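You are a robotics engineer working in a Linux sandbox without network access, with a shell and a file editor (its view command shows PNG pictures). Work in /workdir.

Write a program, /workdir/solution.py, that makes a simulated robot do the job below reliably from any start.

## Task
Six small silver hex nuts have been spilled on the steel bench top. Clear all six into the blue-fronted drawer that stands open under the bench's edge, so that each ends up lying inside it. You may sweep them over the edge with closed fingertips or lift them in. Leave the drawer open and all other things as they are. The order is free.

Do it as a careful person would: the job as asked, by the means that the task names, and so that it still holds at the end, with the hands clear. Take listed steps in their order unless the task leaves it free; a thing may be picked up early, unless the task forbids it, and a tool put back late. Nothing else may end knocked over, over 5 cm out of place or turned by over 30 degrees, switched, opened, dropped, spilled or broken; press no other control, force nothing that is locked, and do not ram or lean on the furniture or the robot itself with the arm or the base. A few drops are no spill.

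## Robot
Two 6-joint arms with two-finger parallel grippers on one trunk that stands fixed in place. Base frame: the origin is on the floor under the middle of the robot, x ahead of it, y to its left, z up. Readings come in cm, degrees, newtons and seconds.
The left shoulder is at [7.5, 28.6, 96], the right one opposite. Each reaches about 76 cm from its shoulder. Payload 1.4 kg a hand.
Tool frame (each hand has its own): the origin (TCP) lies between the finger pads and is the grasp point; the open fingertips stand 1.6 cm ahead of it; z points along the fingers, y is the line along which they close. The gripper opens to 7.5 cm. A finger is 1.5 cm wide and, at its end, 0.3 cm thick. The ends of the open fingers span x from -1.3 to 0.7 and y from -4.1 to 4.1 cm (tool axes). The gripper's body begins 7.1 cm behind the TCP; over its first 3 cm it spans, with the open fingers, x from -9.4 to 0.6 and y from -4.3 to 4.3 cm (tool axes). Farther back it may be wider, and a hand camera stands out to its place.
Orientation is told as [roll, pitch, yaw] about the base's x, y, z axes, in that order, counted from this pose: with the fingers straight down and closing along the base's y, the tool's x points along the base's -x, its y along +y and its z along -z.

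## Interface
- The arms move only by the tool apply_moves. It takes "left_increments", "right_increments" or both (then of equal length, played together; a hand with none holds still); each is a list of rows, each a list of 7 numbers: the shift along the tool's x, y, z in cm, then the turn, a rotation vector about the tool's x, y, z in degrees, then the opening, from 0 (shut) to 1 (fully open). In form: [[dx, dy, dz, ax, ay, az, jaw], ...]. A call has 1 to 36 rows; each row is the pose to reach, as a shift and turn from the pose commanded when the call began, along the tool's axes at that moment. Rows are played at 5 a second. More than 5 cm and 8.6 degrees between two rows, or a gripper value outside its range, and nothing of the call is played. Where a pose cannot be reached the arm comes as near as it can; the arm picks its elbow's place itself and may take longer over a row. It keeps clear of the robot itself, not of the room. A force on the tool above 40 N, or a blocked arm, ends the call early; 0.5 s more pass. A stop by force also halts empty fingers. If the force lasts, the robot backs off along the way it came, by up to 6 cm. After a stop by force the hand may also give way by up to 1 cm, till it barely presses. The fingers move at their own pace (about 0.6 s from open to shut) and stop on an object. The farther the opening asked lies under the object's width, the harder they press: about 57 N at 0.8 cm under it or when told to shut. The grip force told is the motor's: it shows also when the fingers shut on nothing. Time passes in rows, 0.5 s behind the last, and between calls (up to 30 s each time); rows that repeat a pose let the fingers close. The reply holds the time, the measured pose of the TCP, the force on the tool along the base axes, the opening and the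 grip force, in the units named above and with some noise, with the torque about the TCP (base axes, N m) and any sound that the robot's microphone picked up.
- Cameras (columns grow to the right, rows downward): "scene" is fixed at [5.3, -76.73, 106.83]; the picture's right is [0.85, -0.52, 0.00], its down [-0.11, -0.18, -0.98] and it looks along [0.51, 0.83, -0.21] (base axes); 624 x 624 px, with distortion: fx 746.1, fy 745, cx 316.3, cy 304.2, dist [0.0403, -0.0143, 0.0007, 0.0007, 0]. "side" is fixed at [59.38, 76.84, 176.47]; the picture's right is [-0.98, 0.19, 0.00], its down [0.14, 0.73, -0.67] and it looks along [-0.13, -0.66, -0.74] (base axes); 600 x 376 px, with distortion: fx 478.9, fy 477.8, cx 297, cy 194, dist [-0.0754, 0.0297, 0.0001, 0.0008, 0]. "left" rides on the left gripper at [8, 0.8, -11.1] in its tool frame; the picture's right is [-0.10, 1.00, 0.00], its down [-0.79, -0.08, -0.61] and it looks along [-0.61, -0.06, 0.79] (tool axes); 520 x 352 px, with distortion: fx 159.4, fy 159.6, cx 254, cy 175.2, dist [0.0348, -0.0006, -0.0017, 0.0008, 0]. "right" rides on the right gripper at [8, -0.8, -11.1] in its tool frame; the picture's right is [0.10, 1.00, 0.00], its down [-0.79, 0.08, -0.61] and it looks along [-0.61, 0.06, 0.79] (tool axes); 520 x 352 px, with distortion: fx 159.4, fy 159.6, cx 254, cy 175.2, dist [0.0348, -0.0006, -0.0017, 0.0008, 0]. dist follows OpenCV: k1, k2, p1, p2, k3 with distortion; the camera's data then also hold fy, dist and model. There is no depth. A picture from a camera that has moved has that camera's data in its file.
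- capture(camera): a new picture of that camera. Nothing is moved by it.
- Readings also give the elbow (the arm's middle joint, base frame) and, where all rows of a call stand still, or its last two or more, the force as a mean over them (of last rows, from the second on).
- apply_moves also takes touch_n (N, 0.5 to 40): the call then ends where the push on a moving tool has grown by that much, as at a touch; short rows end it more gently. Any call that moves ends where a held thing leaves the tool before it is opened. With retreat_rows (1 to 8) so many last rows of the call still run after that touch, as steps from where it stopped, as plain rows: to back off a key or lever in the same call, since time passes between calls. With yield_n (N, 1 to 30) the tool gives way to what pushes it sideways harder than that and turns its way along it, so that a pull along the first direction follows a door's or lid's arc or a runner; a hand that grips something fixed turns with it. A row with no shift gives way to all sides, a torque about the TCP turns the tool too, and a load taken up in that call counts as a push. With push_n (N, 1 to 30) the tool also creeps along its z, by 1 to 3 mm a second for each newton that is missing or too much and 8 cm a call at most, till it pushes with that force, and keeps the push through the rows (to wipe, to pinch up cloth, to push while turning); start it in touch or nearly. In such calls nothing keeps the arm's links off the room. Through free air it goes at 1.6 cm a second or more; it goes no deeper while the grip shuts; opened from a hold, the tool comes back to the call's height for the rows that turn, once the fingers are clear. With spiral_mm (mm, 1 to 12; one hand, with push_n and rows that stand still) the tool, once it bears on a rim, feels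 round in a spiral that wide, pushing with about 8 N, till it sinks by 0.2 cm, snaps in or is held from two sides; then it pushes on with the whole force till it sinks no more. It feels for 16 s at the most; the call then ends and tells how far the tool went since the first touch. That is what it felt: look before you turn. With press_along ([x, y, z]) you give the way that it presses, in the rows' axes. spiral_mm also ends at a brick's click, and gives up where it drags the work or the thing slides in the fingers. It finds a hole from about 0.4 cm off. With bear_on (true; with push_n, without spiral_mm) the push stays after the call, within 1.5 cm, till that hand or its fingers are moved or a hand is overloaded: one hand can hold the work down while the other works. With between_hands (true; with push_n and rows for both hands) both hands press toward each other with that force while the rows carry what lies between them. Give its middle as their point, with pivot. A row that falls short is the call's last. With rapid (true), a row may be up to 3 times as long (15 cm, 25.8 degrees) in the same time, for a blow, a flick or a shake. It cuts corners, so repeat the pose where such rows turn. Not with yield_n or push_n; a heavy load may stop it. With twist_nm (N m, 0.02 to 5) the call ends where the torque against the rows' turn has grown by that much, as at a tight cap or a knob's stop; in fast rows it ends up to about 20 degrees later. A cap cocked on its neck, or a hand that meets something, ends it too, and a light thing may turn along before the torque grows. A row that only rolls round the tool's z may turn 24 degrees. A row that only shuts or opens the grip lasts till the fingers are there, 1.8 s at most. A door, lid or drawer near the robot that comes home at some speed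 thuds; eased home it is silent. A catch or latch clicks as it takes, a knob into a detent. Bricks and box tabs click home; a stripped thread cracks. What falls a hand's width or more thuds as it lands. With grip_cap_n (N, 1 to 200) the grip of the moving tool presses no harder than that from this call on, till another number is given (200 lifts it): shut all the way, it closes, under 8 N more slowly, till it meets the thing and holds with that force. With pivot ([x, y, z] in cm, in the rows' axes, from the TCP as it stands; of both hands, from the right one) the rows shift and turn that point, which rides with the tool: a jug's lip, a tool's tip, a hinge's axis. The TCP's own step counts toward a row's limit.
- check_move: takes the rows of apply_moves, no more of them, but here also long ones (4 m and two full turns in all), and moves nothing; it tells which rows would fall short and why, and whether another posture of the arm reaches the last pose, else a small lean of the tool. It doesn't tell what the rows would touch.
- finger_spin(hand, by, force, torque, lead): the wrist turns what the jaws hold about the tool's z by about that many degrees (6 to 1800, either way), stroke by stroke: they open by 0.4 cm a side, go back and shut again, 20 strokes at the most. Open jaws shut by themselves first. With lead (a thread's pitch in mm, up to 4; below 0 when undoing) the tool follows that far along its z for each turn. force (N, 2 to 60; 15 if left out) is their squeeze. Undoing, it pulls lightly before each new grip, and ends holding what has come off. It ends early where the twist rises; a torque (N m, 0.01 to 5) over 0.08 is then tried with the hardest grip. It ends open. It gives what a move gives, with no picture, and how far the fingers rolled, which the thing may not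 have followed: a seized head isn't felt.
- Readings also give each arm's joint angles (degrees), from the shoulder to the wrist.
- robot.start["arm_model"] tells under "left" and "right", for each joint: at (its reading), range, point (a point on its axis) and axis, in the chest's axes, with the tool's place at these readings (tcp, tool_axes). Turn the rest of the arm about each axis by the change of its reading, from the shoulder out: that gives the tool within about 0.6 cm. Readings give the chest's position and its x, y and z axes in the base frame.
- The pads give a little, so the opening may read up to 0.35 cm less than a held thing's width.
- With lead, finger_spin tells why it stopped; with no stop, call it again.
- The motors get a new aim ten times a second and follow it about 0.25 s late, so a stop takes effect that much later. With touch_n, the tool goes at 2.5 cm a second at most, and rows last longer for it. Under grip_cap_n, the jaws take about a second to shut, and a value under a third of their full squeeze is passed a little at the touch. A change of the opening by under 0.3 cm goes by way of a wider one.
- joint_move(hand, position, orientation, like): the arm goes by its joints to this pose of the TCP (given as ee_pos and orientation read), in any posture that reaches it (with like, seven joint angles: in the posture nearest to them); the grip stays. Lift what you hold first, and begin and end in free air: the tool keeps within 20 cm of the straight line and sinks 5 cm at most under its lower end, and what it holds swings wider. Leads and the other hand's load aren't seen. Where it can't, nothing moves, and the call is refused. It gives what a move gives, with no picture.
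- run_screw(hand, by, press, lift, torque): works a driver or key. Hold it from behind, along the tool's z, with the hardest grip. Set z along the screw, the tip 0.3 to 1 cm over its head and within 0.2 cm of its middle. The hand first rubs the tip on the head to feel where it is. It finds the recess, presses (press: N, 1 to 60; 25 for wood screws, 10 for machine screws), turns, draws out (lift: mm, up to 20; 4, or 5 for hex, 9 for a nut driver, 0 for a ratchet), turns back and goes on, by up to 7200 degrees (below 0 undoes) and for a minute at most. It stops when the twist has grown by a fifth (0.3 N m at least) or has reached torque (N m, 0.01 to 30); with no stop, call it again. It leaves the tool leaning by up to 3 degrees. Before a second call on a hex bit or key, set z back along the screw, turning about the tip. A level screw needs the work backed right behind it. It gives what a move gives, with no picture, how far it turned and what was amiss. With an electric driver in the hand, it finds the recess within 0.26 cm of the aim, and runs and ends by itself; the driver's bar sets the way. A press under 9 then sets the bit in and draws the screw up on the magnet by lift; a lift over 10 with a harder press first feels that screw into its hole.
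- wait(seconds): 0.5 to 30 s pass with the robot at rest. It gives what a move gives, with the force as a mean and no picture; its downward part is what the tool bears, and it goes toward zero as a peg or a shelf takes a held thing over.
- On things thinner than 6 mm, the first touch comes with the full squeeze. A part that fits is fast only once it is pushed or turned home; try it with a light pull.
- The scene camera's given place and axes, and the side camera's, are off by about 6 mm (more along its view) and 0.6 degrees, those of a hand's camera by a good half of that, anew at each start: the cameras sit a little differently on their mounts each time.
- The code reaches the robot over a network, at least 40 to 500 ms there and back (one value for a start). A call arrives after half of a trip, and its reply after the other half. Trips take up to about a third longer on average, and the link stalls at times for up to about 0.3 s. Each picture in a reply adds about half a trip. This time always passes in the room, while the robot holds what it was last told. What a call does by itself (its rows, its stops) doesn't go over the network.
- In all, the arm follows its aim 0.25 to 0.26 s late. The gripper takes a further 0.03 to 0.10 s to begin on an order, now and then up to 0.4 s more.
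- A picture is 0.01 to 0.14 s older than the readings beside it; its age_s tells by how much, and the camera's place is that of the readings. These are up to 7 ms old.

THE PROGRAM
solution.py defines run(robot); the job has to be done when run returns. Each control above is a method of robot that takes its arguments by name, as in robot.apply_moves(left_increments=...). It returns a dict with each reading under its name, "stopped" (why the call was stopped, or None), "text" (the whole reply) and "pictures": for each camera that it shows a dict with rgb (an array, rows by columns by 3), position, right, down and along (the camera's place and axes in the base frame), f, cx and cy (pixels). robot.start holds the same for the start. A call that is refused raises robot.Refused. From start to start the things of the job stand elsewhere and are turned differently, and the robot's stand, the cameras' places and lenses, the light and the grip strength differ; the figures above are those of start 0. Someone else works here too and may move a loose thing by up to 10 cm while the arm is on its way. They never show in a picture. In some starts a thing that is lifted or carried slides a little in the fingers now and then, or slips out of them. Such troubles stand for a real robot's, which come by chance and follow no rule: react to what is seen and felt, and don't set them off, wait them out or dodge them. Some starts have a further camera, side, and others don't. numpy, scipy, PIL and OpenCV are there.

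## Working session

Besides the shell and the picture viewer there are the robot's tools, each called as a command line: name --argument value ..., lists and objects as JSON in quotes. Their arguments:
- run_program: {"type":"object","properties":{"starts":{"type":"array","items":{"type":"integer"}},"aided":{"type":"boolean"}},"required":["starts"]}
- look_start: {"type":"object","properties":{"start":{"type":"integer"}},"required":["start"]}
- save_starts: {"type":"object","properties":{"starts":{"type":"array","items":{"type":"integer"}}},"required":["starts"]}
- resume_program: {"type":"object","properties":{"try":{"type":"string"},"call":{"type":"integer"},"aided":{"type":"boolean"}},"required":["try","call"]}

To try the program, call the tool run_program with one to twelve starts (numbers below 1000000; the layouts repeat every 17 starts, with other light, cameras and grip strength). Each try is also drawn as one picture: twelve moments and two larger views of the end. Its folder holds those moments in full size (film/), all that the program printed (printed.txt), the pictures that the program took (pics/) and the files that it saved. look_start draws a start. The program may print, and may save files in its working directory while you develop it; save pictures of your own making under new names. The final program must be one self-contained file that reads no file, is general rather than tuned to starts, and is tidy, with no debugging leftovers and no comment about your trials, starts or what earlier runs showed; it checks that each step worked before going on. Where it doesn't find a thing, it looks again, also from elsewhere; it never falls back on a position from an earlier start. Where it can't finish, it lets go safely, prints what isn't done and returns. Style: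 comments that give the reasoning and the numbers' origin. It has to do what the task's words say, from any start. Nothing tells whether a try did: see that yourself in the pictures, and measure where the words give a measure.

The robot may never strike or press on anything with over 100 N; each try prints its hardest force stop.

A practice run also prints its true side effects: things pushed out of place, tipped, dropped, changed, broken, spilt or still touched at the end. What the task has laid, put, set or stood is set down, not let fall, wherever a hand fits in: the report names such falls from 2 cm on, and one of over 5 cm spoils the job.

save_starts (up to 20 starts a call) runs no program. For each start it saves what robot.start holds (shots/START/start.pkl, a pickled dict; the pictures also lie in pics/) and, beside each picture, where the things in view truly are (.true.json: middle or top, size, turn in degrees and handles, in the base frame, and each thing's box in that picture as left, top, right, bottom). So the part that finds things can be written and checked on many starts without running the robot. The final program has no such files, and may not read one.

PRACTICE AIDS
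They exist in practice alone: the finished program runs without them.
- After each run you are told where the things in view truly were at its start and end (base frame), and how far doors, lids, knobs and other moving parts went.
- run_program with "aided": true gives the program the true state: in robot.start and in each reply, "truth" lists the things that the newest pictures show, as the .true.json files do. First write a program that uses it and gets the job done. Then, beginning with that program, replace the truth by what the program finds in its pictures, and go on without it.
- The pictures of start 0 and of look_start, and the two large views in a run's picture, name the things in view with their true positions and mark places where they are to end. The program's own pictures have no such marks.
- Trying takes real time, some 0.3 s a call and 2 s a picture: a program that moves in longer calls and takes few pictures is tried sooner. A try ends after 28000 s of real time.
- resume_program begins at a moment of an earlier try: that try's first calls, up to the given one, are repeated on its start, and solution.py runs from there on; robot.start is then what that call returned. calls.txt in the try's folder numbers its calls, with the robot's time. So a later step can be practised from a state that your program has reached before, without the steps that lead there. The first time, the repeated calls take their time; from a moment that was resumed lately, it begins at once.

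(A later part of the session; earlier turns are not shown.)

View /workdir/v/a.png

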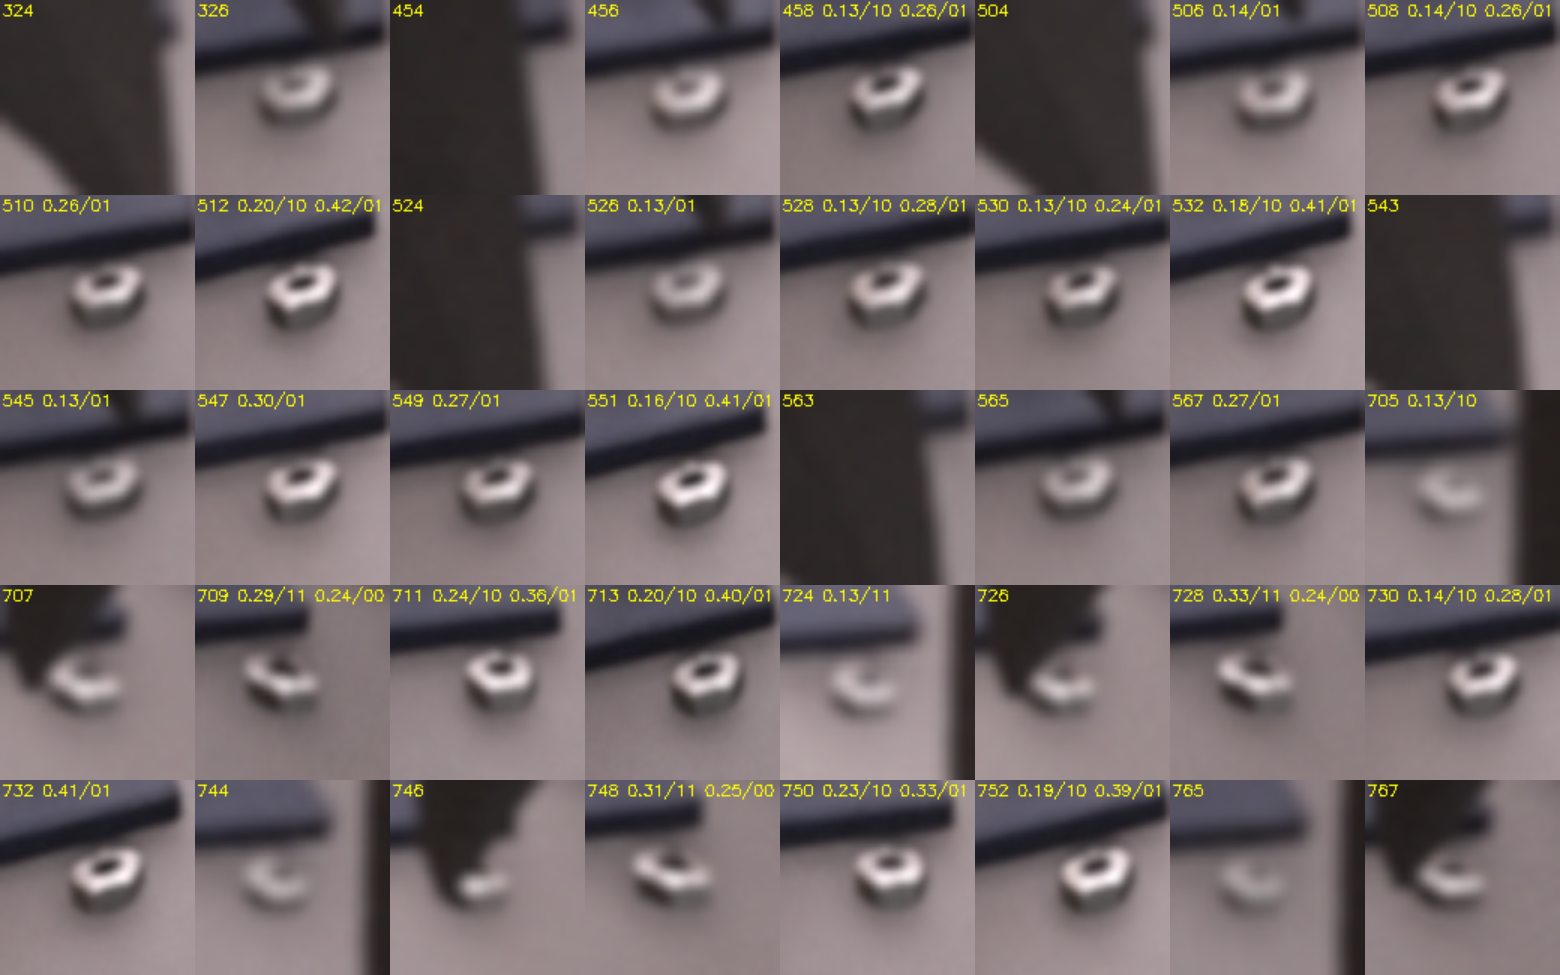

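```bash
cd /workdir && wc -l main.py && sed -n 1,470p main.py
```

```text
912 main.py
"""Clear six hex nuts from the bench top into the open drawer under its edge.

Each nut is pinched, carried low over the bench and set down on the drawer's
floor.  The readings of the hands are off by degrees and millimetres, so all is
measured with the hand cameras, which are rigid with the fingers, and heights
are found by touch.  Lengths are in cm and angles in degrees, in the base frame;
the robot stands square to the bench, whose edge therefore runs along y.
"""
from functools import cached_property

import cv2
import numpy as np
from scipy.optimize import least_squares
from scipy.spatial.transform import Rotation

NUT_COUNT = 6
NUT_HEIGHT = 0.8          # an M10 nut: 1.6 across its flats, 1.85 across its corners
NUT_RADIUS = 0.93

# Sizes of the furniture, measured in pictures.  Where it stands is found anew.
FRONT_WIDTH = 54.6        # the blue drawer front
FRONT_THICKNESS = 1.9
FRONT_DROP = 3.4          # from the bench top down to the top of that front
FLOOR_DROP = 15.6         # from the bench top down to the drawer's floor
FREE_DEPTH = 29.5         # the bench's front strip, less 2 cm to spare; tall fixtures stand behind it

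# The gripper, in tool axes.
FULL_OPENING = 7.5
RELEASE_OPENING = 3.2                 # frees a nut by 0.7 cm a side
TIP = np.array([0.5, 0.0, 1.6])       # the fingers' corner that touches first when they point forward
TIP_GAP = 0.25                        # how far that seen corner stands off the bench at the first touch
PAD = np.array([-0.3, 0.0, 1.25])     # middle of the pads (x from -1.3 to 0.7), level with a nut's middle
BODY = np.array([-3.0, 0.0, -8.5])    # middle of the 8.6 cm wide plate that carries the fingers
BODY_CORNERS = np.array([[-9.4, -4.3, -7.1], [-9.4, 4.3, -7.1]])   # its corners that stand out ahead
WRIST = np.array([-4.4, 0.0, -24.0])  # the wrist's pitch joint, from the arm model
ARM_LENGTH = 51.6                     # from the shoulder to that joint, likewise
FINGERS_DOWN = np.diag([-1.0, 1.0, -1.0])
UP = np.array([0.0, 0.0, 1.0])


class Trouble(Exception):
    """A step did not work; the message says which."""


def turn(vector):
    return Rotation.from_rotvec(vector, degrees=True).as_matrix()


def turn_vector(matrix):
    return Rotation.from_matrix(matrix).as_rotvec(degrees=True)


def attitude(tilt, heading=0.0):
    """Tool axes with the fingers `tilt` from straight down, towards `heading`."""
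    return turn([0, 0, heading]) @ turn([0, -tilt, 0]) @ FINGERS_DOWN


def tilt_of(axes):
    return np.degrees(np.arccos(np.clip(-axes[2, 2], -1, 1)))


def grid(xs, ys, z):
    return np.stack(np.broadcast_arrays(xs[:, None], ys[None, :], z), -1)


# ------------------------------------------------------------------ the hands

class Shot:
    """A hand camera's picture, with the tool pose that was read when it was taken."""

    def __init__(self, picture, tcp, axes, width):
        self.rgb = picture["rgb"].astype(np.float32)
        self.grey = self.rgb.mean(2)
        # Ratios of colours do not depend on the light; 12 tames the grain of dark pixels.
        log = np.log(cv2.GaussianBlur(self.rgb, (0, 0), 0.7) + 12)
        self.lightness = log.mean(2)
        self.blueness = log[..., 2] - (log[..., 0] + log[..., 1]) / 2
        self.greenness = log[..., 1] - (log[..., 0] + log[..., 2]) / 2
        self.matrix = np.array([[picture["f"], 0, picture["cx"]],
                                [0, picture.get("fy", picture["f"]), picture["cy"]], [0, 0, 1.0]])
        self.dist = np.array(picture.get("dist", np.zeros(5)), float)
        self.place = np.array(picture["position"], float)
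        self.frame = np.array([picture["right"], picture["down"], picture["along"]], float).T
        self.tcp, self.axes, self.width = tcp, axes, width


class View:
    """A shot's geometry, once the readings' error and the camera's mounting are allowed for.

    `error` is a turn about the TCP and a shift, both along the base axes; `mount`
    is the camera's shift along the tool axes.
    """

    def __init__(self, shot, error, mount):
        self.shot, self.mount = shot, mount
        fix = turn(error[:3])
        self.frame = fix @ shot.frame
        self.place = shot.tcp + error[3:] + fix @ (shot.place - shot.tcp + shot.axes @ mount)

    def pixels(self, points):
        local = (points - self.place) @ self.frame
        depth = np.maximum(local[..., 2], 1e-3)
        x, y = (np.clip(local[..., k] / depth, -3, 3) for k in (0, 1))
        k1, k2, p1, p2, k3 = self.shot.dist
        r2 = x * x + y * y
        radial = 1 + r2 * (k1 + r2 * (k2 + r2 * k3))
        bent = np.stack([x * radial + 2 * p1 * x * y + p2 * (r2 + 2 * x * x),
                         y * radial + 2 * p2 * x * y + p1 * (r2 + 2 * y * y)], -1)
        return bent * np.diag(self.shot.matrix)[:2] + self.shot.matrix[:2, 2]

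    def on_level(self, pixels, z):
        """The points at height z that these pixels show."""
        flat = cv2.undistortPoints(np.array(pixels, float).reshape(-1, 1, 2), self.shot.matrix, self.shot.dist)
        rays = np.c_[flat[:, 0], np.ones(len(flat))] @ self.frame.T
        return self.place + rays * ((z - self.place[2]) / rays[:, 2:])

    @cached_property
    def clear(self):
        """A mask of the pixels that neither the tapering fingers nor the body behind them cover."""
        shot = self.shot
        finger = np.array([[0.6, -0.1, 1.7], [0.6, 0.5, 1.7], [0.7, 3.2, -5.5], [0.7, 3.2, -7.5],
                           [0.7, -0.1, -7.5], [-4.5, -0.1, -4.0]]) + [0, shot.width / 2, 0]
        body = np.array([[x, y, z] for x, z in ((0.7, -6), (-9.4, -12)) for y in (-5, 5)])
        as_read, mask = View(shot, np.zeros(6), self.mount), np.ones(shot.grey.shape, np.uint8)
        for part in (finger, finger * [1, -1, 1], body):
            outline = as_read.pixels(shot.tcp + part @ shot.axes.T).round().astype(np.int32)
            cv2.fillConvexPoly(mask, cv2.convexHull(outline), 0)
        return mask

    def sample(self, image, points):
        """The image's values at a grid of points, and which of those points can be seen."""
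        u, v = np.moveaxis(self.pixels(points).astype(np.float32), -1, 0)
        return (cv2.remap(image, u, v, cv2.INTER_CUBIC, borderMode=cv2.BORDER_REPLICATE),
                cv2.remap(self.clear, u, v, cv2.INTER_NEAREST))


class Hand:
    """One arm, steered by its fingertips (TIP) in corrected coordinates."""

    def __init__(self, robot, name):
        self.robot, self.name = robot, name
        self.side = 1 if name == "left" else -1
        self.reading = robot.start
        self.command = self.read_pose()   # rows count from the commanded pose, which no reply tells
        self.opening = FULL_OPENING
        self.error = np.zeros(6)          # the correction now in force, as in View
        self.arm_error = np.zeros(3)      # the readings' turn error while the arm points along x
        self.mount = np.zeros(3)
        self.bench = None                 # the furniture, as this arm's readings place it
        self.touches = []                 # where the fingertips have met the bench top
        self.looks_harder = False         # also for nuts on edge, and between the fixtures
        joints = np.array(robot.start["arm_model"][name]["point"]) + robot.start["chest position"]
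        self.column = joints[0][:2]       # the arm's upright first axis
        self.shoulder = np.array([np.linalg.norm(joints[1][:2] - self.column), joints[1][2]])

    def report(self, message):
        print(f"{self.name} hand: {message}")

    def read_pose(self):
        angles = self.reading[self.name + "_orientation"]
        return (np.array(self.reading[self.name + "_ee_pos"], float),
                Rotation.from_euler("xyz", angles, degrees=True).as_matrix() @ FINGERS_DOWN)

    def bearing(self, xy):
        return np.degrees(np.arctan2(xy[1] - self.column[1], xy[0] - self.column[0]))

    def work_at(self, xy):
        """The turn error comes from the joints, so it swings round with the arm."""
        self.error = np.r_[turn(self.bearing(xy) * UP) @ self.arm_error, 0, 0, 0]

    def shortfall(self, tip, axes):
        """How far this pose lies beyond the straight arm; below 0, the reach that is to spare."""
        wrist = tip + turn(-self.error[:3]) @ axes @ (WRIST - TIP)
        return np.linalg.norm([np.linalg.norm(wrist[:2] - self.column), wrist[2]] - self.shoulder) - ARM_LENGTH

    def corrected(self, tcp, axes):
        axes = turn(self.error[:3]) @ axes
        return tcp + self.error[3:] + axes @ TIP, axes

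    @property
    def tip(self):
        return self.corrected(*self.read_pose())[0]

    @property
    def axes(self):
        return self.corrected(*self.read_pose())[1]

    @property
    def aim(self):
        return self.corrected(*self.command)[0]

    @property
    def width(self):
        return self.reading[self.name + "_gripper_width"]

    def move(self, tip, axes=None, opening=None, step=3.0, rest=1):
        """Go there in a straight line, `step` cm a row, and stand for `rest` rows."""
        tip0, axes0 = self.corrected(*self.command)
        swing = np.zeros(3) if axes is None else turn_vector(axes @ axes0.T)
        shift = np.asarray(tip, float) - tip0
        if opening is not None:
            self.opening = opening
        count = int(np.ceil(max(np.linalg.norm(shift) / step, np.linalg.norm(swing) / 6, 1) - 1e-6))
        poses = []
        for share in [k / count for k in range(1, count + 1)] + [1.0] * rest:
            now = turn(swing * share) @ axes0
            poses.append((tip0 + shift * share - now @ TIP - self.error[3:], turn(-self.error[:3]) @ now))
        for first in range(0, len(poses), 36):
            tcp, frame = self.command
            part = poses[first:first + 36]
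            rows = [np.r_[frame.T @ (p - tcp), turn_vector(frame.T @ a), self.opening / FULL_OPENING].tolist()
                    for p, a in part]
            try:
                self.reading = self.robot.apply_moves(**{self.name + "_increments": rows})
            except self.robot.Refused as refusal:
                raise Trouble(f"a move was refused: {refusal}") from refusal
            self.command = part[-1]
            if self.reading["stopped"] or "out of reach" in self.reading["text"]:
                self.command = self.read_pose()   # as the controller does in either case
                if self.reading["stopped"] or np.linalg.norm(self.command[0] - part[-1][0]) > 3:
                    raise Trouble(self.reading["stopped"] or "a place was out of reach")

    def shift(self, by, **how):
        self.move(self.aim + by, **how)

    def set_opening(self, opening):
        self.shift(np.zeros(3), opening=opening, rest=4)

    def go_to_height(self, z, step=1.5):
        self.move(np.r_[self.aim[:2], z], step=step)

    def feel_down(self, expected):
        """Sink, in ever shorter steps, until something bears the hand, and rest on it lightly.

        A surface shows as force where the arm is folded and stiff (13 N/cm), and
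        more as a stall where it is stretched and soft (4 N/cm).  So each cm of stall
        counts as 3 N; in free air, friction brings that sum to 4 N at most.
        """
        stall = 0
        while self.tip[2] > expected - 3:
            before = self.tip[2]
            step = np.clip((self.aim[2] - expected) / 3.5, 0.4, 1.2)
            self.shift(-step * UP, step=step / 2)
            stall = stall + step if before - self.tip[2] < 0.3 * step else 0
            if self.reading[self.name + "_wrist_force"][2] + 3 * stall > (8 if stall else 14):
                self.shift(0.7 * max(stall, 0.4) * UP)
                return
        raise Trouble("no surface was felt where one was seen")

    def shoot(self):
        picture = self.robot.capture(camera=self.name)["pictures"][self.name]
        return Shot(picture, *self.read_pose(), self.width)

    def view(self, shot=None):
        return View(shot or self.shoot(), self.error, self.mount)

    def top_at(self, xy):
        """The bench top's height in this arm's readings, which sag more the farther it reaches."""
        if not self.touches:
            return self.bench.top
        touches = np.array(self.touches)
        weights = 1 / (np.sum((touches[:, :2] - xy) ** 2, 1) + 4) ** 2
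        return float(weights @ touches[:, 2] / weights.sum())

    def park(self):
        """Up and out to the arm's own side, where the other arm has the bench to itself."""
        self.move([27, self.side * 34, self.shoulder[1] + 2], attitude(8))


# ----------------------------------------------------- finding bench and drawer

class Bench:
    """x of the bench's edge and of the drawer front's inner face, y of the drawer's middle, z of the top."""

    def __init__(self, edge, front, middle, top):
        self.edge, self.front, self.middle, self.top = edge, front, middle, top

    def feature(self, name):
        """A straight, level edge: the axis across it, its place on that axis and its height."""
        rim = self.top - FRONT_DROP
        return {"edge": (0, self.edge, self.top),
                "inner": (0, self.front, rim),
                "outer": (0, self.front - FRONT_THICKNESS, rim),
                "left end": (1, self.middle + FRONT_WIDTH / 2, rim),
                "right end": (1, self.middle - FRONT_WIDTH / 2, rim)}[name]

    def misses(self, view, sightings):
        """How far the sighted pixels lie off their edges."""
        misses = []
        for name, pixels in sightings.items():
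            axis, place, z = self.feature(name)
            misses.extend(view.on_level(pixels, z)[:, axis] - place)
        return np.array(misses)


def steps_up(view, image, points):
    """For each column of a grid of points: where the image rises most steeply, and by how much."""
    values, visible = view.sample(image, points)
    k = np.arange(-12.0, 13.0)
    kernel = k * np.exp(-k * k / 50)
    rise = cv2.filter2D(values, -1, (kernel / kernel[k > 0].sum())[:, None])
    rise *= cv2.erode(visible, np.ones((13, 1)))
    return points[rise.argmax(0), np.arange(points.shape[1])], rise.max(0)


def find_line(view, bench, name, margin):
    """Two pixels on one of the long edges, sought within `margin` of where it is expected; or None."""
    shot = view.shot
    # The blue stands about 0.4 above its surroundings, the lit top about 0.3 above the slab's face.
    image, least = {"edge": (shot.lightness, 0.06), "inner": (-shot.blueness, 0.12),
                    "outer": (shot.blueness, 0.12)}[name]
    _, x, z = bench.feature(name)
    points, rise = steps_up(view, image, grid(x + np.arange(-margin, margin, 0.05),
                                              bench.middle + np.arange(-23, 23, 0.3), z))
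    points = points[rise > least]
    on_line = np.zeros(len(points), bool)
    for k, a in enumerate(points):
        for b in points[k + 10::4]:
            slope = (b[0] - a[0]) / (b[1] - a[1])
            near = np.abs(points[:, 0] - a[0] - slope * (points[:, 1] - a[1])) < 0.15
            if abs(slope) < 0.25 and near.sum() > on_line.sum():
                on_line = near
    if on_line.sum() < 16:
        return None
    line = np.polyfit(points[on_line, 1], points[on_line, 0], 1)
    ys = np.percentile(points[on_line, 1], [10, 90])
    return view.pixels(np.c_[np.polyval(line, ys), ys, [z, z]])


def find_edges(view, bench, margin):
    """The bench's edge, and that top edge of the blue front which is its outline from here."""
    rim = "inner" if view.place[0] < bench.front else "outer"
    lines = {name: find_line(view, bench, name, margin) for name in ("edge", rim)}
    if any(pixels is None for pixels in lines.values()):
        raise Trouble("the edges of bench and drawer were not seen")
    return lines


def find_ends(view, bench):
    """A pixel on either end of the blue front's top face."""
    ends = {}
    for name, inward in (("left end", -1), ("right end", 1)):
        _, y, z = bench.feature(name)
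        strip = grid(bench.front - np.linspace(0.5, 1.3, 5), y + inward * np.arange(-7, 7, 0.05), z)
        points, rise = steps_up(view, view.shot.blueness, strip.transpose(1, 0, 2))
        if np.median(rise) < 0.1:
            raise Trouble("the ends of the drawer front were not seen")
        ends[name] = view.pixels(np.median(points, 0)[None])
    return ends


def guess_bench(view):
    """A first idea from the largest blue patch, whose known width tells how far below it is."""
    # Whatever the camera's colour cast, the paint is about 0.43 bluer than the picture's median.
    blue = view.shot.blueness > np.median(view.shot.blueness) + 0.27
    count, labels, stats, _ = cv2.connectedComponentsWithStats(blue.astype(np.uint8))
    if count < 2 or stats[1:, cv2.CC_STAT_AREA].max() < 1000:
        raise Trouble("no blue drawer front was seen")
    pixels = np.argwhere(labels == 1 + stats[1:, cv2.CC_STAT_AREA].argmax())[:, ::-1]
    rays = view.on_level(pixels, view.place[2] - 1) - view.place
    points = view.place + rays * FRONT_WIDTH / np.ptp(rays[:, 1])
    front = np.median(points[:, 0]) + FRONT_THICKNESS / 2
    # A drawer that takes the hand stands out by some 12 cm; the search round this is wide.
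    return Bench(front + 12, front, (points[:, 1].min() + points[:, 1].max()) / 2, points[0, 2] + FRONT_DROP)


def fit_bench(hand, seen):
    """The furniture's place and the hand's turn error that suit all (shot, sightings) in `seen`."""
    before = np.array([hand.bench.edge, hand.bench.front, hand.bench.middle, hand.bench.top])

    def residuals(x):
        error = np.r_[x[:3], 0, 0, 0]
        misses = [Bench(*x[3:]).misses(View(shot, error, hand.mount), found) for shot, found in seen]
        # Edges are good to 1.5 mm and the readings to 3 degrees; the last term only keeps the fit bounded.
        return np.r_[np.concatenate(misses) / 0.15, x[:3] / 3, (x[3:] - before) / 5]

    fit = least_squares(residuals, np.r_[hand.error[:3], before])
    if np.abs(fit.fun).max() > 5:
        raise Trouble("the edges that were seen do not fit a drawer")
    hand.error, hand.bench = np.r_[fit.x[:3], 0, 0, 0], Bench(*fit.x[3:])


def sight_bench(hand, x, y):
    """Look at the drawer from two heights: that tells its place apart from the hand's own tilt."""
    hand.error = np.zeros(6)
    hand.move([x, y, hand.shoulder[1] + 1.5], attitude(0), opening=0)
    high = hand.shoot()
    hand.bench = guess_bench(hand.view(high))
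    fit_bench(hand, [(high, find_edges(hand.view(high), hand.bench, 8))])
    view = hand.view(high)
    seen = [(high, {**find_edges(view, hand.bench, 2), **find_ends(view, hand.bench)})]
    fit_bench(hand, seen)
    hand.move([hand.bench.front + 4, y, hand.bench.top + 4], attitude(0))
    low = hand.shoot()
    seen.append((low, find_edges(hand.view(low), hand.bench, 4)))
    fit_bench(hand, seen)
    calibrate_mount(hand)
    fit_bench(hand, seen)
    hand.arm_error = turn(-hand.bearing(low.tcp) * UP) @ hand.error[:3]


def locate_bench(hand):
    """Find the furniture from before the robot's chest, at shoulder height, where the hands begin."""
    for x, y in ((26, 4), (24, 1), (28, 7), (23, 6)):
        try:
            return sight_bench(hand, x, hand.side * y)
        except Trouble as trouble:
            hand.report(trouble)
    hand.bench = None
    raise Trouble("the open drawer was not found")


def find_fingertip(shot, near):
    """The pixel of the black finger's point that lies near this one, or None."""
    left, top = (int(round(c)) - 16 for c in near)
    patch = cv2.resize(shot.grey[top:top + 33, left:left + 33], None, fx=4, fy=4, interpolation=cv2.INTER_CUBIC)
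    dark, light = np.percentile(patch[-16:], 10), np.median(patch[:66])
    _, labels = cv2.connectedComponents((patch < (dark + light) / 2).astype(np.uint8))
    if light < 1.6 * dark or not labels[-1].any():
        return None
    rows, columns = np.nonzero(labels == np.bincount(labels[-1][labels[-1] > 0]).argmax())
    # The finger comes in from below and ends in a point; anything blunter has merged with it.
    if rows.min() == 0 or np.ptp(columns[rows < rows.min() + 16]) > 32:
        return None
    point = np.array([columns[rows < rows.min() + 4].mean(), rows.min()])
    return (point + 0.5) / 4 - 0.5 + [left, top]


def fit_mount(shot):
    """The camera's shift that puts the open fingertips where the picture shows them, or None."""
    half = shot.width / 2 + 0.15      # the points lie half a fingertip outside the pads' faces
    tips = shot.tcp + (TIP + [[0, -half, 0], [0, half, 0]]) @ shot.axes.T

    def expected(mount):
        return View(shot, np.zeros(6), mount).pixels(tips)

    found = [find_fingertip(shot, pixel) for pixel in expected(np.zeros(3))]
    if any(pixel is None for pixel in found):
        return None
    fit = least_squares(lambda mount: (expected(mount) - found).ravel(), np.zeros(3))
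    return fit.x if np.abs(fit.fun).max() < 1.2 and np.linalg.norm(fit.x) < 2.5 else None


def calibrate_mount(hand):
    """Find how the camera sits on the gripper, with the plain bench top behind the fingertips."""
    for depth, y in ((4, 12), (6, 18), (2, 24), (8, 6), (4, 30)):
        hand.move([hand.bench.edge + depth, hand.side * y, hand.bench.top + 8], attitude(10), FULL_OPENING)
        mount = fit_mount(hand.shoot())
        if mount is not None:
            hand.mount = mount
            return
    hand.report("the fingertips were not seen; the camera is taken to sit as stated")


# ----------------------------------------------------------------- finding nuts

def circle(centre, radius, angles):
    return centre + radius * np.c_[np.cos(angles), np.sin(angles), np.zeros(len(angles))][None]


def ground_round(view, image, centre):
    """The image's values on the visible ground round this spot."""
    away = np.arctan2(*(centre - view.place)[1::-1])
    # The nut's side hides the ground on the camera's side, so that part of the circle is left out.
    values, visible = view.sample(image, circle(centre, 1.7, away + np.radians(np.arange(-120, 121, 12))))
    return values[visible > 0]


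def on_even_ground(view, centre, usual_grey):
    """Is the ground round this spot even, and not much darker than the rest of the surface?"""
```

```bash
cd /workdir && sed -n 470,960p main.py
```

```text
    """Is the ground round this spot even, and not much darker than the rest of the surface?"""
    ground = ground_round(view, view.shot.grey, centre)
    level = np.median(ground)
    return np.mean(np.abs(ground - level) < 0.18 * level) > 0.6 and level > 0.55 * usual_grey


def stands_alone(view, centre, has_bore):
    """Has this spot the sharp edges of polished facets, and do they end within a nut's size?"""
    if has_bore:
        centre = centre - UP * NUT_HEIGHT / 2
    sight = (centre - view.place) / np.linalg.norm(centre - view.place)
    across = np.cross(sight, UP) / np.linalg.norm(sight[:2])
    a, b = np.mgrid[-25:26, -25:26] / 10
    patch, visible = view.sample(view.shot.grey,
                                 centre + a[..., None] * across + b[..., None] * np.cross(across, sight))
    visible = cv2.erode(visible, np.ones((7, 7)))
    edges = np.hypot(*np.gradient(np.log(np.abs(cv2.GaussianBlur(patch, (0, 0), 1)) + 12))) * visible
    inner = np.percentile(edges[np.hypot(a, b) < 1.1], 80)   # about 0.2 on a nut, under 0.1 on a stain
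    # Spokes from 1.2 to 2.2 cm out and 1 cm wide; a rod has an edge in every cross-section of one.
    angle, out, aside = np.meshgrid(np.radians(np.arange(0, 360, 10)), np.arange(12, 23, 2),
                                    np.arange(-5, 6), indexing="ij")
    spokes = (np.round(25 + out * np.cos(angle) - aside * np.sin(angle)).astype(int),
              np.round(25 + out * np.sin(angle) + aside * np.cos(angle)).astype(int))
    if not has_bore:
        # With so little to go by, whatever a finger hides is taken to be more of a rod.
        return inner > 0.11 and (edges + 1 - visible)[spokes].max(2).min(1).max() < 0.45 * inner
    # A line that passes behind a nut fills a spoke too, but only a rod's end is lopsided.
    weights = np.maximum(edges - 0.03, 0) * (np.abs(a) < 2) * (np.abs(b) < 0.9)
    lopsided = abs(np.sum(weights * a)) > 0.25 * weights.sum()
    return inner > 0.06 and not (lopsided and edges[spokes].max(2).min(1).max() > 0.6 * inner)


def is_nut(view, centre, bore, usual_grey):
    """The plainer the bore, the less else is asked, so that a nut close by something else still counts.

    As a bore, a rod's dark end scores up to 0.38, and a nook of a larger thing about 0.35.
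    """
    if bore > 0.45:
        return True
    return stands_alone(view, centre, bore > 0) and (bore > 0.36 or on_even_ground(view, centre, usual_grey))


def peaks(points, score, least):
    """The points where the score peaks above `least`, each with its score, the highest first."""
    found = (score == cv2.dilate(score, np.ones((13, 13)))) & (score > least)
    return sorted(zip(points[found], score[found]), key=lambda peak: -peak[1])


def hidden_by(view, nut, point):
    """Does the line of sight through `point` meet this nut (its face or its dark flank)?"""
    ray = point - view.place
    below = point + np.linspace(0, NUT_HEIGHT, 9)[:, None] * ray / -ray[2]
    return np.linalg.norm(below[:, :2] - nut[:2], axis=1).min() < NUT_RADIUS + 0.3


def bore_scores(flat):
    """By what share each pixel of a plan view is darker than the darkest part of a ring round it.

    A nut's face may be brighter or duller than the bench, but its bore is darker
    than the face all round.  The ring, 6.3 mm out, lies midway between bore and flats.
    """
    smooth = cv2.GaussianBlur(flat, (0, 0), 0.8)
    offsets = np.round(circle(np.zeros(3), 6.3, np.radians(np.arange(0, 360, 30)))[0, :, :2]).astype(int)
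    face = np.sort([np.roll(smooth, offset, (0, 1)) for offset in offsets], 0)[:2].mean(0)
    return (face - cv2.GaussianBlur(flat, (0, 0), 1.3)) / (np.abs(face) + 20)


def find_nuts(view, top, xs, ys, bare_until=None):
    """Middles (x, y) of the nuts on a level surface at height `top`, within these ranges.

    The picture is redrawn as if from above, 1 mm a pixel, and searched for bores.  Up to
    x = `bare_until`, any glinting thing of a nut's size counts too: a nut on edge may hide its bore.
    """
    points = grid(np.arange(*xs, 0.1), np.arange(*ys, 0.1), top + NUT_HEIGHT)
    flat, visible = view.sample(view.shot.grey, points)
    if not visible.any():
        return []
    usual_grey = np.median(flat[visible > 0])
    usual_hue = np.median(view.sample(view.shot.greenness, points)[0][visible > 0])
    usable = cv2.erode(visible, np.ones((11, 11)), borderValue=0)
    candidates = peaks(points, bore_scores(flat) * usable, 0.2)   # what a far nut in shade still scores
    if bare_until is not None:
        edges = view.sample(np.hypot(*np.gradient(view.shot.lightness)), points)[0] * visible
        glints = peaks(points, cv2.GaussianBlur(edges, (0, 0), 5) * usable, 0.08)
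        candidates += [(centre, 0) for centre, _ in glints if centre[0] < bare_until]
    nuts = []
    for centre, bore in candidates:
        hue = ground_round(view, view.shot.greenness, centre)
        # The drawer's paint is about 0.12 greener than the bench: that tells which of them it lies on.
        if len(hue) < 6 or abs(np.median(hue) - usual_hue) > 0.06:
            continue
        if not any(hidden_by(view, nut, centre) for nut in nuts) and is_nut(view, centre, bore, usual_grey):
            nuts.append(centre)
    return [nut[:2] for nut in nuts]


def nuts_on_bench(hand, view, top, around, reach):
    """The nuts within `reach` of the place `around`, the nearest first."""
    edge, (x, y) = hand.bench.edge, around
    # Far nuts can seem 3 cm farther than they are, and one may have been moved 10 cm back.
    back = edge + FREE_DEPTH + 3.5
    xs = (np.clip(x - reach - 1, edge - 1.2, back - 3),
          np.clip(x + reach + 1, edge + 5, back + 8 if hand.looks_harder else back))
    nuts = find_nuts(view, top, xs, (y - reach - 1, y + reach + 1), back if hand.looks_harder else None)
    nuts = [nut for nut in nuts if np.linalg.norm(nut - around) < reach]
    return sorted(nuts, key=lambda nut: np.linalg.norm(nut - around))


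def overreach(hand, tip, axes):
    """How far the gripper's body would stand out beyond the bench's free strip."""
    return (tip + (BODY_CORNERS - TIP) @ axes.T)[:, 0].max() - hand.bench.edge - FREE_DEPTH


def easy_attitude(hand, tip, heading):
    """The most upright hand (15 to 45 degrees of tilt) that the arm and the bench allow there.

    Upright, the camera sees best how far ahead a nut lies; beyond 45 degrees it
    would near the bench.  Tilt keeps the elbow bent and the body off the fixtures.
    """
    for tilt in range(15, 46, 2):
        axes = attitude(tilt, heading)
        if hand.shortfall(tip, axes) < -4 and overreach(hand, tip, axes) < 0:
            break
    return axes


def survey(hand, across):
    """The nuts that this hand sees from above the bench, `across` cm to its own side."""
    bench, y, nuts = hand.bench, hand.side * across, []
    # These looks have the bench clear of the fingers as far back as 20, 30 and 40 cm.
    for depth, height in ((9, 12), (20, 8), (25, 9))[:3 if hand.looks_harder else 2]:
        tip = np.array([bench.edge + depth, y, bench.top + height])
        hand.work_at(tip)
        hand.move(tip, easy_attitude(hand, tip, hand.bearing(tip) / 2), FULL_OPENING)
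        found = nuts_on_bench(hand, hand.view(), hand.top_at(tip[:2]), tip[:2], 24)
        nuts += [nut for nut in found if all(np.linalg.norm(nut - other) > 2.5 for other in nuts)]
    return nuts


# ------------------------------------------------------------ picking a nut up

def plan_grasp(hand, nut, others, attempt):
    """Tool axes and opening that keep the fingers off the other nuts; a new attempt comes from another side.

    Costs count about one for each cm that is amiss, and more where that would spoil the grasp.
    """
    tip = np.r_[nut, hand.top_at(nut) + 1]
    options = []
    for swing in range(-50, 51, 10):
        axes = easy_attitude(hand, tip, hand.bearing(nut) + swing)
        beyond = hand.shortfall(tip, axes)
        # A nearly straight arm, the very end of its reach, the body among the fixtures, and tilt.
        strain = (max(0, beyond + 4) + 10 * max(0, beyond + 1) + 4 * max(0, overreach(hand, tip, axes))
                  + 8 * (1 + axes[2, 2]))
        for opening in (4.2, 3.7, RELEASE_OPENING):     # 1.2 to 0.7 cm of play a side
            fingers = [nut + side * (opening / 2 + 0.2) * axes[:2, 1] for side in (-1, -0.5, 0.5, 1)]
            # Half a nut, half a finger and the play make 2.4 cm.
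            crowding = max([0] + [2.4 - np.linalg.norm(finger - other) for finger in fingers for other in others])
            overhang = max(0, hand.bench.edge + 1 - min(finger[0] for finger in fingers))
            detour = abs(swing - (0, 25, -25)[attempt % 3]) / 40
            options.append((detour + (4.2 - opening) / 2 + 3 * crowding + overhang + strain, axes, opening))
    return min(options, key=lambda option: option[0])[1:]


def pad_offset(hand, nut):
    """The level shift that would bring the pads' middle to the nut."""
    return np.r_[nut - (hand.tip + hand.axes @ (PAD - TIP))[:2], 0]


def approach(hand, nut, others, attempt):
    """Hover short of the nut and look; follow it if it has been moved, which may be by 10 cm.

    Returns the view and the nut's pixel in it.
    """
    for _ in range(4):
        hand.work_at(nut)
        axes, opening = plan_grasp(hand, nut, others, attempt)
        top = hand.top_at(nut)
        # The camera sinks as the hand tilts; this keeps it 11.5 cm up, where it sees into the bore.
        above = np.r_[nut, top + np.interp(tilt_of(axes), [30, 45], [4.5, 8])]
        short = 2 + max(0, hand.shortfall(above, axes) + 2, overreach(hand, above, axes) - 1)
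        hand.move(above - short * np.cross(axes[:, 1], UP), axes, opening)
        view = hand.view()
        seen = nuts_on_bench(hand, view, top, nut, 12)
        if not seen:
            break
        if np.linalg.norm(seen[0] - nut) < 1.5:
            return view, view.pixels(np.r_[seen[0], top + NUT_HEIGHT])
        nut, *others = seen
    raise Trouble("no nut lies where one was seen")


def within_reach(hand, tip, axes):
    """This place, drawn back so that the arm stays 1 cm short of straight and can still feel its way."""
    excess = hand.shortfall(tip, axes) + 1
    if excess > 2.5:                  # more than the pads' width and a far nut's error make up for
        raise Trouble("a nut lies beyond this arm's reach")
    return tip - max(0, excess) * np.cross(axes[:, 1], UP)


def straddle(hand, view, pixel):
    """Stand the open fingertips on the bench on either side of the nut that this pixel shows.

    The touch gives the camera's height above the bench, and with that one picture
    tells where the nut lies from the pads, whatever the arm's errors are.
    Returns the point of the bench top that the nut lies on.
    """
    axes, top = hand.axes, hand.top_at(hand.tip[:2])
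    across, ahead = axes[:, 1], np.cross(axes[:, 1], UP)
    nut = view.on_level(pixel, top + NUT_HEIGHT)[0, :2]
    # On its way down the soft arm drifts about 0.3 cm ahead of its aim.
    goal = np.r_[hand.aim[:2], top] + pad_offset(hand, nut) - 0.3 * ahead
    # Until that touch the distance is unsure, so the first one is made short of the fixtures.
    goal -= max(0, overreach(hand, goal, axes), hand.shortfall(goal, axes) + 1) * ahead
    # The 1.5 cm wide pads spit out a nut that is 0.7 cm off; friction allows little better than 0.3.
    for tolerance in (0.3, 0.35, 0.4, 0.5, 0.6):
        hand.move(np.r_[goal[:2], top + 1.8], step=0.8)
        # Past 32 degrees of tilt the camera is too low to judge distance once the tips are down.
        shot = hand.shoot() if tilt_of(axes) > 32 else None
        hand.feel_down(top)
        top = hand.tip[2] - TIP_GAP
        nut = view.on_level(pixel, top + NUT_HEIGHT)[0, :2]
        closer = hand.view(shot)
        seen = nuts_on_bench(hand, closer, top, nut, 2.5)
        if seen:
            nut = seen[0]
            view, pixel = closer, closer.pixels(np.r_[nut, top + NUT_HEIGHT])
        offset = pad_offset(hand, nut)
        # A finger may hide a nut that is beside it; then the last sighting stands.  Farther off, it
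        # was a mark on a fixture: from lower down, whatever is above the bench seems to lie elsewhere.
        if not seen and np.linalg.norm(offset) > 2.5:
            raise Trouble("a closer look showed no nut")
        if abs(offset @ across) < 0.6 and abs(offset @ ahead) < tolerance:
            return np.r_[nut, top]
        # Coming in the same way again makes friction leave the hand equally far from its aim.
        goal = within_reach(hand, goal + offset, axes)
        hand.go_to_height(top + 3)
        hand.move(np.r_[goal[:2], top + 4.5] - 2 * ahead, step=1)
    raise Trouble("the fingers could not be set round the nut")


def pick(hand, nut, others, attempt):
    """Pinch the nut that was seen about here."""
    touch = straddle(hand, *approach(hand, nut, others, attempt))
    hand.set_opening(0)
    if not holds(hand):
        hand.set_opening(RELEASE_OPENING)
        raise Trouble("the fingers did not shut on a nut")
    hand.touches.append(touch)


def holds(hand):
    """A nut measures 0.8 to 1.85 cm, however it lies; the pads give by up to 0.35 cm."""
    return hand.opening == 0 and 0.4 < hand.width < 2.0


def check_hold(hand):
    if not holds(hand):
        raise Trouble("the nut slipped out on the way")


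# -------------------------------------------------- setting it down in the drawer

class Row:
    """The row of nuts on the drawer's floor; spots are in cm to the left of the drawer's middle."""

    def __init__(self):
        self.taken = []       # spots that a hand has been down to
        self.clutter = []     # spots where the drawer's own contents lie
        self.count = 0        # nuts set down
        self.seen = 0         # nuts seen at the last look into the drawer

    def free_spot(self, side, lying=()):
        """The first spot from this hand's side with 3.2 cm of room for nut and fingers, else the roomiest.

        `lying` may add nuts that fell in.
        """
        fallen = [nut for nut in lying if all(abs(nut - spot) > 1.5 for spot in self.taken)]
        others = np.array(self.taken + self.clutter + fallen)
        spots = np.arange(-12, 12.1, 0.1)[::-side]    # farther out, the camera would near the drawer's wall
        return max(spots, key=lambda spot: np.abs(spot - others).min(initial=3.2))


def sight_gap(hand):
    """Refine the hand's pose by the two edges of the gap that it hangs in.  Returns the view.

    If they are not made out, the pose stays: it is good to 0.5 cm and the way down is felt.
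    """
    shot, before = hand.shoot(), hand.error
    try:
        found = find_edges(hand.view(shot), hand.bench, 3)
    except Trouble:
        return hand.view(shot)

    def residuals(error):
        misses = hand.bench.misses(View(shot, error, hand.mount), found)
        return np.r_[misses / 0.1, (error - before) / [1.5, 1.5, 1.5, 0.5, 0.5, 0.5]]

    fit = least_squares(residuals, before)
    if np.abs(fit.fun).max() < 3:
        hand.error = fit.x
    return hand.view(shot)


def nuts_in_drawer(view, bench):
    return find_nuts(view, bench.top - FLOOR_DROP, (bench.front, bench.edge + 3),
                     (bench.middle - 25, bench.middle + 25))


def inspect_drawer(hand, row):
    """Look straight down into the gap: count the nuts, and note where larger things lie."""
    bench = hand.bench
    tip = np.array([bench.edge + 1, bench.middle + hand.side * 3, bench.top + 4])
    hand.work_at(tip)
    hand.move(tip, attitude(10), FULL_OPENING)
    view = hand.view()
    row.seen = len(nuts_in_drawer(view, bench))
    spots = np.arange(-17, 17, 0.1)
    strip = grid(np.arange(bench.front + 4, bench.edge, 0.1), bench.middle + spots, bench.top - FLOOR_DROP)
    lightness = view.sample(view.shot.lightness, strip)[0]
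    # Shade alters the floor's lightness by about 0.2.  Patches under 1.2 cm wide, like a nut's rim, drop out.
    odd = (np.abs(lightness - np.median(lightness)) > 0.35).astype(np.uint8)
    row.clutter = list(spots[cv2.morphologyEx(odd, cv2.MORPH_OPEN, np.ones((12, 12))).any(0)])


def carry(hand, x, y, axes):
    """Lift the nut and bring it over this place in the gap.

    The way is low and meets the edge only over the drawer, so a nut that slips is not lost.
    """
    # The arm hangs 1 cm under its aim, 2 cm when stretched and tilted; one more cm clears other nuts.
    lift = np.interp(tilt_of(hand.axes), [30, 45], [2, 3])
    hand.go_to_height(hand.tip[2] + lift, step=0.8)
    hand.work_at([x, y])
    level = hand.top_at([hand.bench.edge, y]) + lift
    for stop in (hand.bench.edge + 6, x):
        check_hold(hand)
        hand.move([stop, y, level], axes, step=2)


def set_down(hand, row):
    """Carry the nut to the drawer and let go of it on the floor.

    The gap is about 12 cm wide.  Turned sideways, the gripper takes 8.6 cm of it
    and its camera rides along it; a lean towards the robot spares the wrist's range.
    """
    bench = hand.bench
    axes = turn([0, -10, 0]) @ attitude(15, -90 * hand.side)
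    x = (bench.edge + bench.front) / 2 - (axes @ (BODY - TIP))[0]
    y = bench.middle + row.free_spot(hand.side)
    floor = bench.top - FLOOR_DROP
    carry(hand, x - 1, y, axes)       # 1 cm more room from the bench, until the gap has been sighted
    hand.go_to_height(bench.top - 4)
    lying = nuts_in_drawer(sight_gap(hand), bench)
    spot = row.free_spot(hand.side, [nut[1] - bench.middle for nut in lying if abs(nut[0] - x) < 3])
    drift = (hand.tip - hand.aim) * [1, 1, 0]     # the arm will sink on as far off its aim as it is now
    hand.move([x, bench.middle + spot, bench.top - 5] - drift, axes, step=1.2)
    hand.feel_down(floor)
    check_hold(hand)
    row.taken.append(spot)
    if hand.tip[2] > floor + 2:
        raise Trouble("something is in the way in the drawer")
    # Just off the floor, the opening fingers cannot drag the drawer along its runners.
    hand.go_to_height(hand.tip[2] + 0.3)
    hand.set_opening(RELEASE_OPENING)
    row.count += 1


def withdraw(hand):
    """Come straight up; a nut that is still held is laid back on the bench."""
    bench = hand.bench
    hand.go_to_height(max(hand.aim[2], bench.top + 5))
    if holds(hand):
        back = np.array([bench.edge + 6, hand.aim[1], bench.top + 4])
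        hand.move(back, easy_attitude(hand, back, hand.bearing(back)), step=2)
        hand.feel_down(hand.top_at(back[:2]))
        hand.set_opening(RELEASE_OPENING)
        hand.go_to_height(bench.top + 5)


# ---------------------------------------------------------------- the whole job

def clear_side(hand, across, row):
    """Put away the nuts on this hand's half of the bench, looking afresh for each.

    The nearest goes first, so that none lies in the way of the next.
    """
    failures = []

    def attempts(nut):
        return sum(np.linalg.norm(nut - failure) < 2.5 for failure in failures)

    while row.count < NUT_COUNT and len(failures) < 12:
        nuts = survey(hand, across)
        # The halves overlap by as much as the two arms' readings may disagree.
        mine = [nut for nut in nuts if hand.side * nut[1] > -2 and attempts(nut) < 3]
        if not mine:
            break
        nut = min(mine, key=lambda nut: (attempts(nut), nut[0]))
        try:
            pick(hand, nut, [other for other in nuts if other is not nut], attempts(nut))
            set_down(hand, row)
        except Trouble as trouble:
            hand.report(trouble)
            failures.append(nut)
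        withdraw(hand)


def stand_clear(hand):
    """Empty the hand and park it; a move that is stopped is taken up again."""
    for _ in range(3):
        try:
            if hand.bench is not None:
                withdraw(hand)
            hand.park()
            return
        except Trouble as trouble:
            hand.report(trouble)


def run(robot):
    hands = [Hand(robot, "left"), Hand(robot, "right")]
    row = Row()
    for hand in hands:
        stand_clear(hand)
    # From 13 cm to its own side a hand sees its half of the drawer's width, so one round does the
    # job.  If a nut is left over, further rounds look for it harder, from farther out and farther in.
    for across, harder in ((13, False), (13, True), (28, True), (5, True)):
        for hand in hands:
            hand.looks_harder = harder
            try:
                locate_bench(hand)
                inspect_drawer(hand, row)
                clear_side(hand, across, row)
                inspect_drawer(hand, row)
            except Trouble as trouble:
                hand.report(trouble)
            stand_clear(hand)
        if row.count == NUT_COUNT or harder and row.seen >= NUT_COUNT:
            print(f"Done: {row.count} nuts were set down in the drawer, and {row.seen} are seen in it.")
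            return
    print(f"Not done: of {NUT_COUNT} nuts, {row.count} were set down in the drawer "
          f"and {row.seen} are seen in it.")
```

```bash
cd /workdir && cp main.py main_v4.py && cp main.py solution.py && python3 -m pyflakes solution.py 2>&1 | head; python3 -c "import solution" && grep -n "truth\|open(\|imwrite\|save" solution.py
```

```text
python3.13: No module named pyflakes
```

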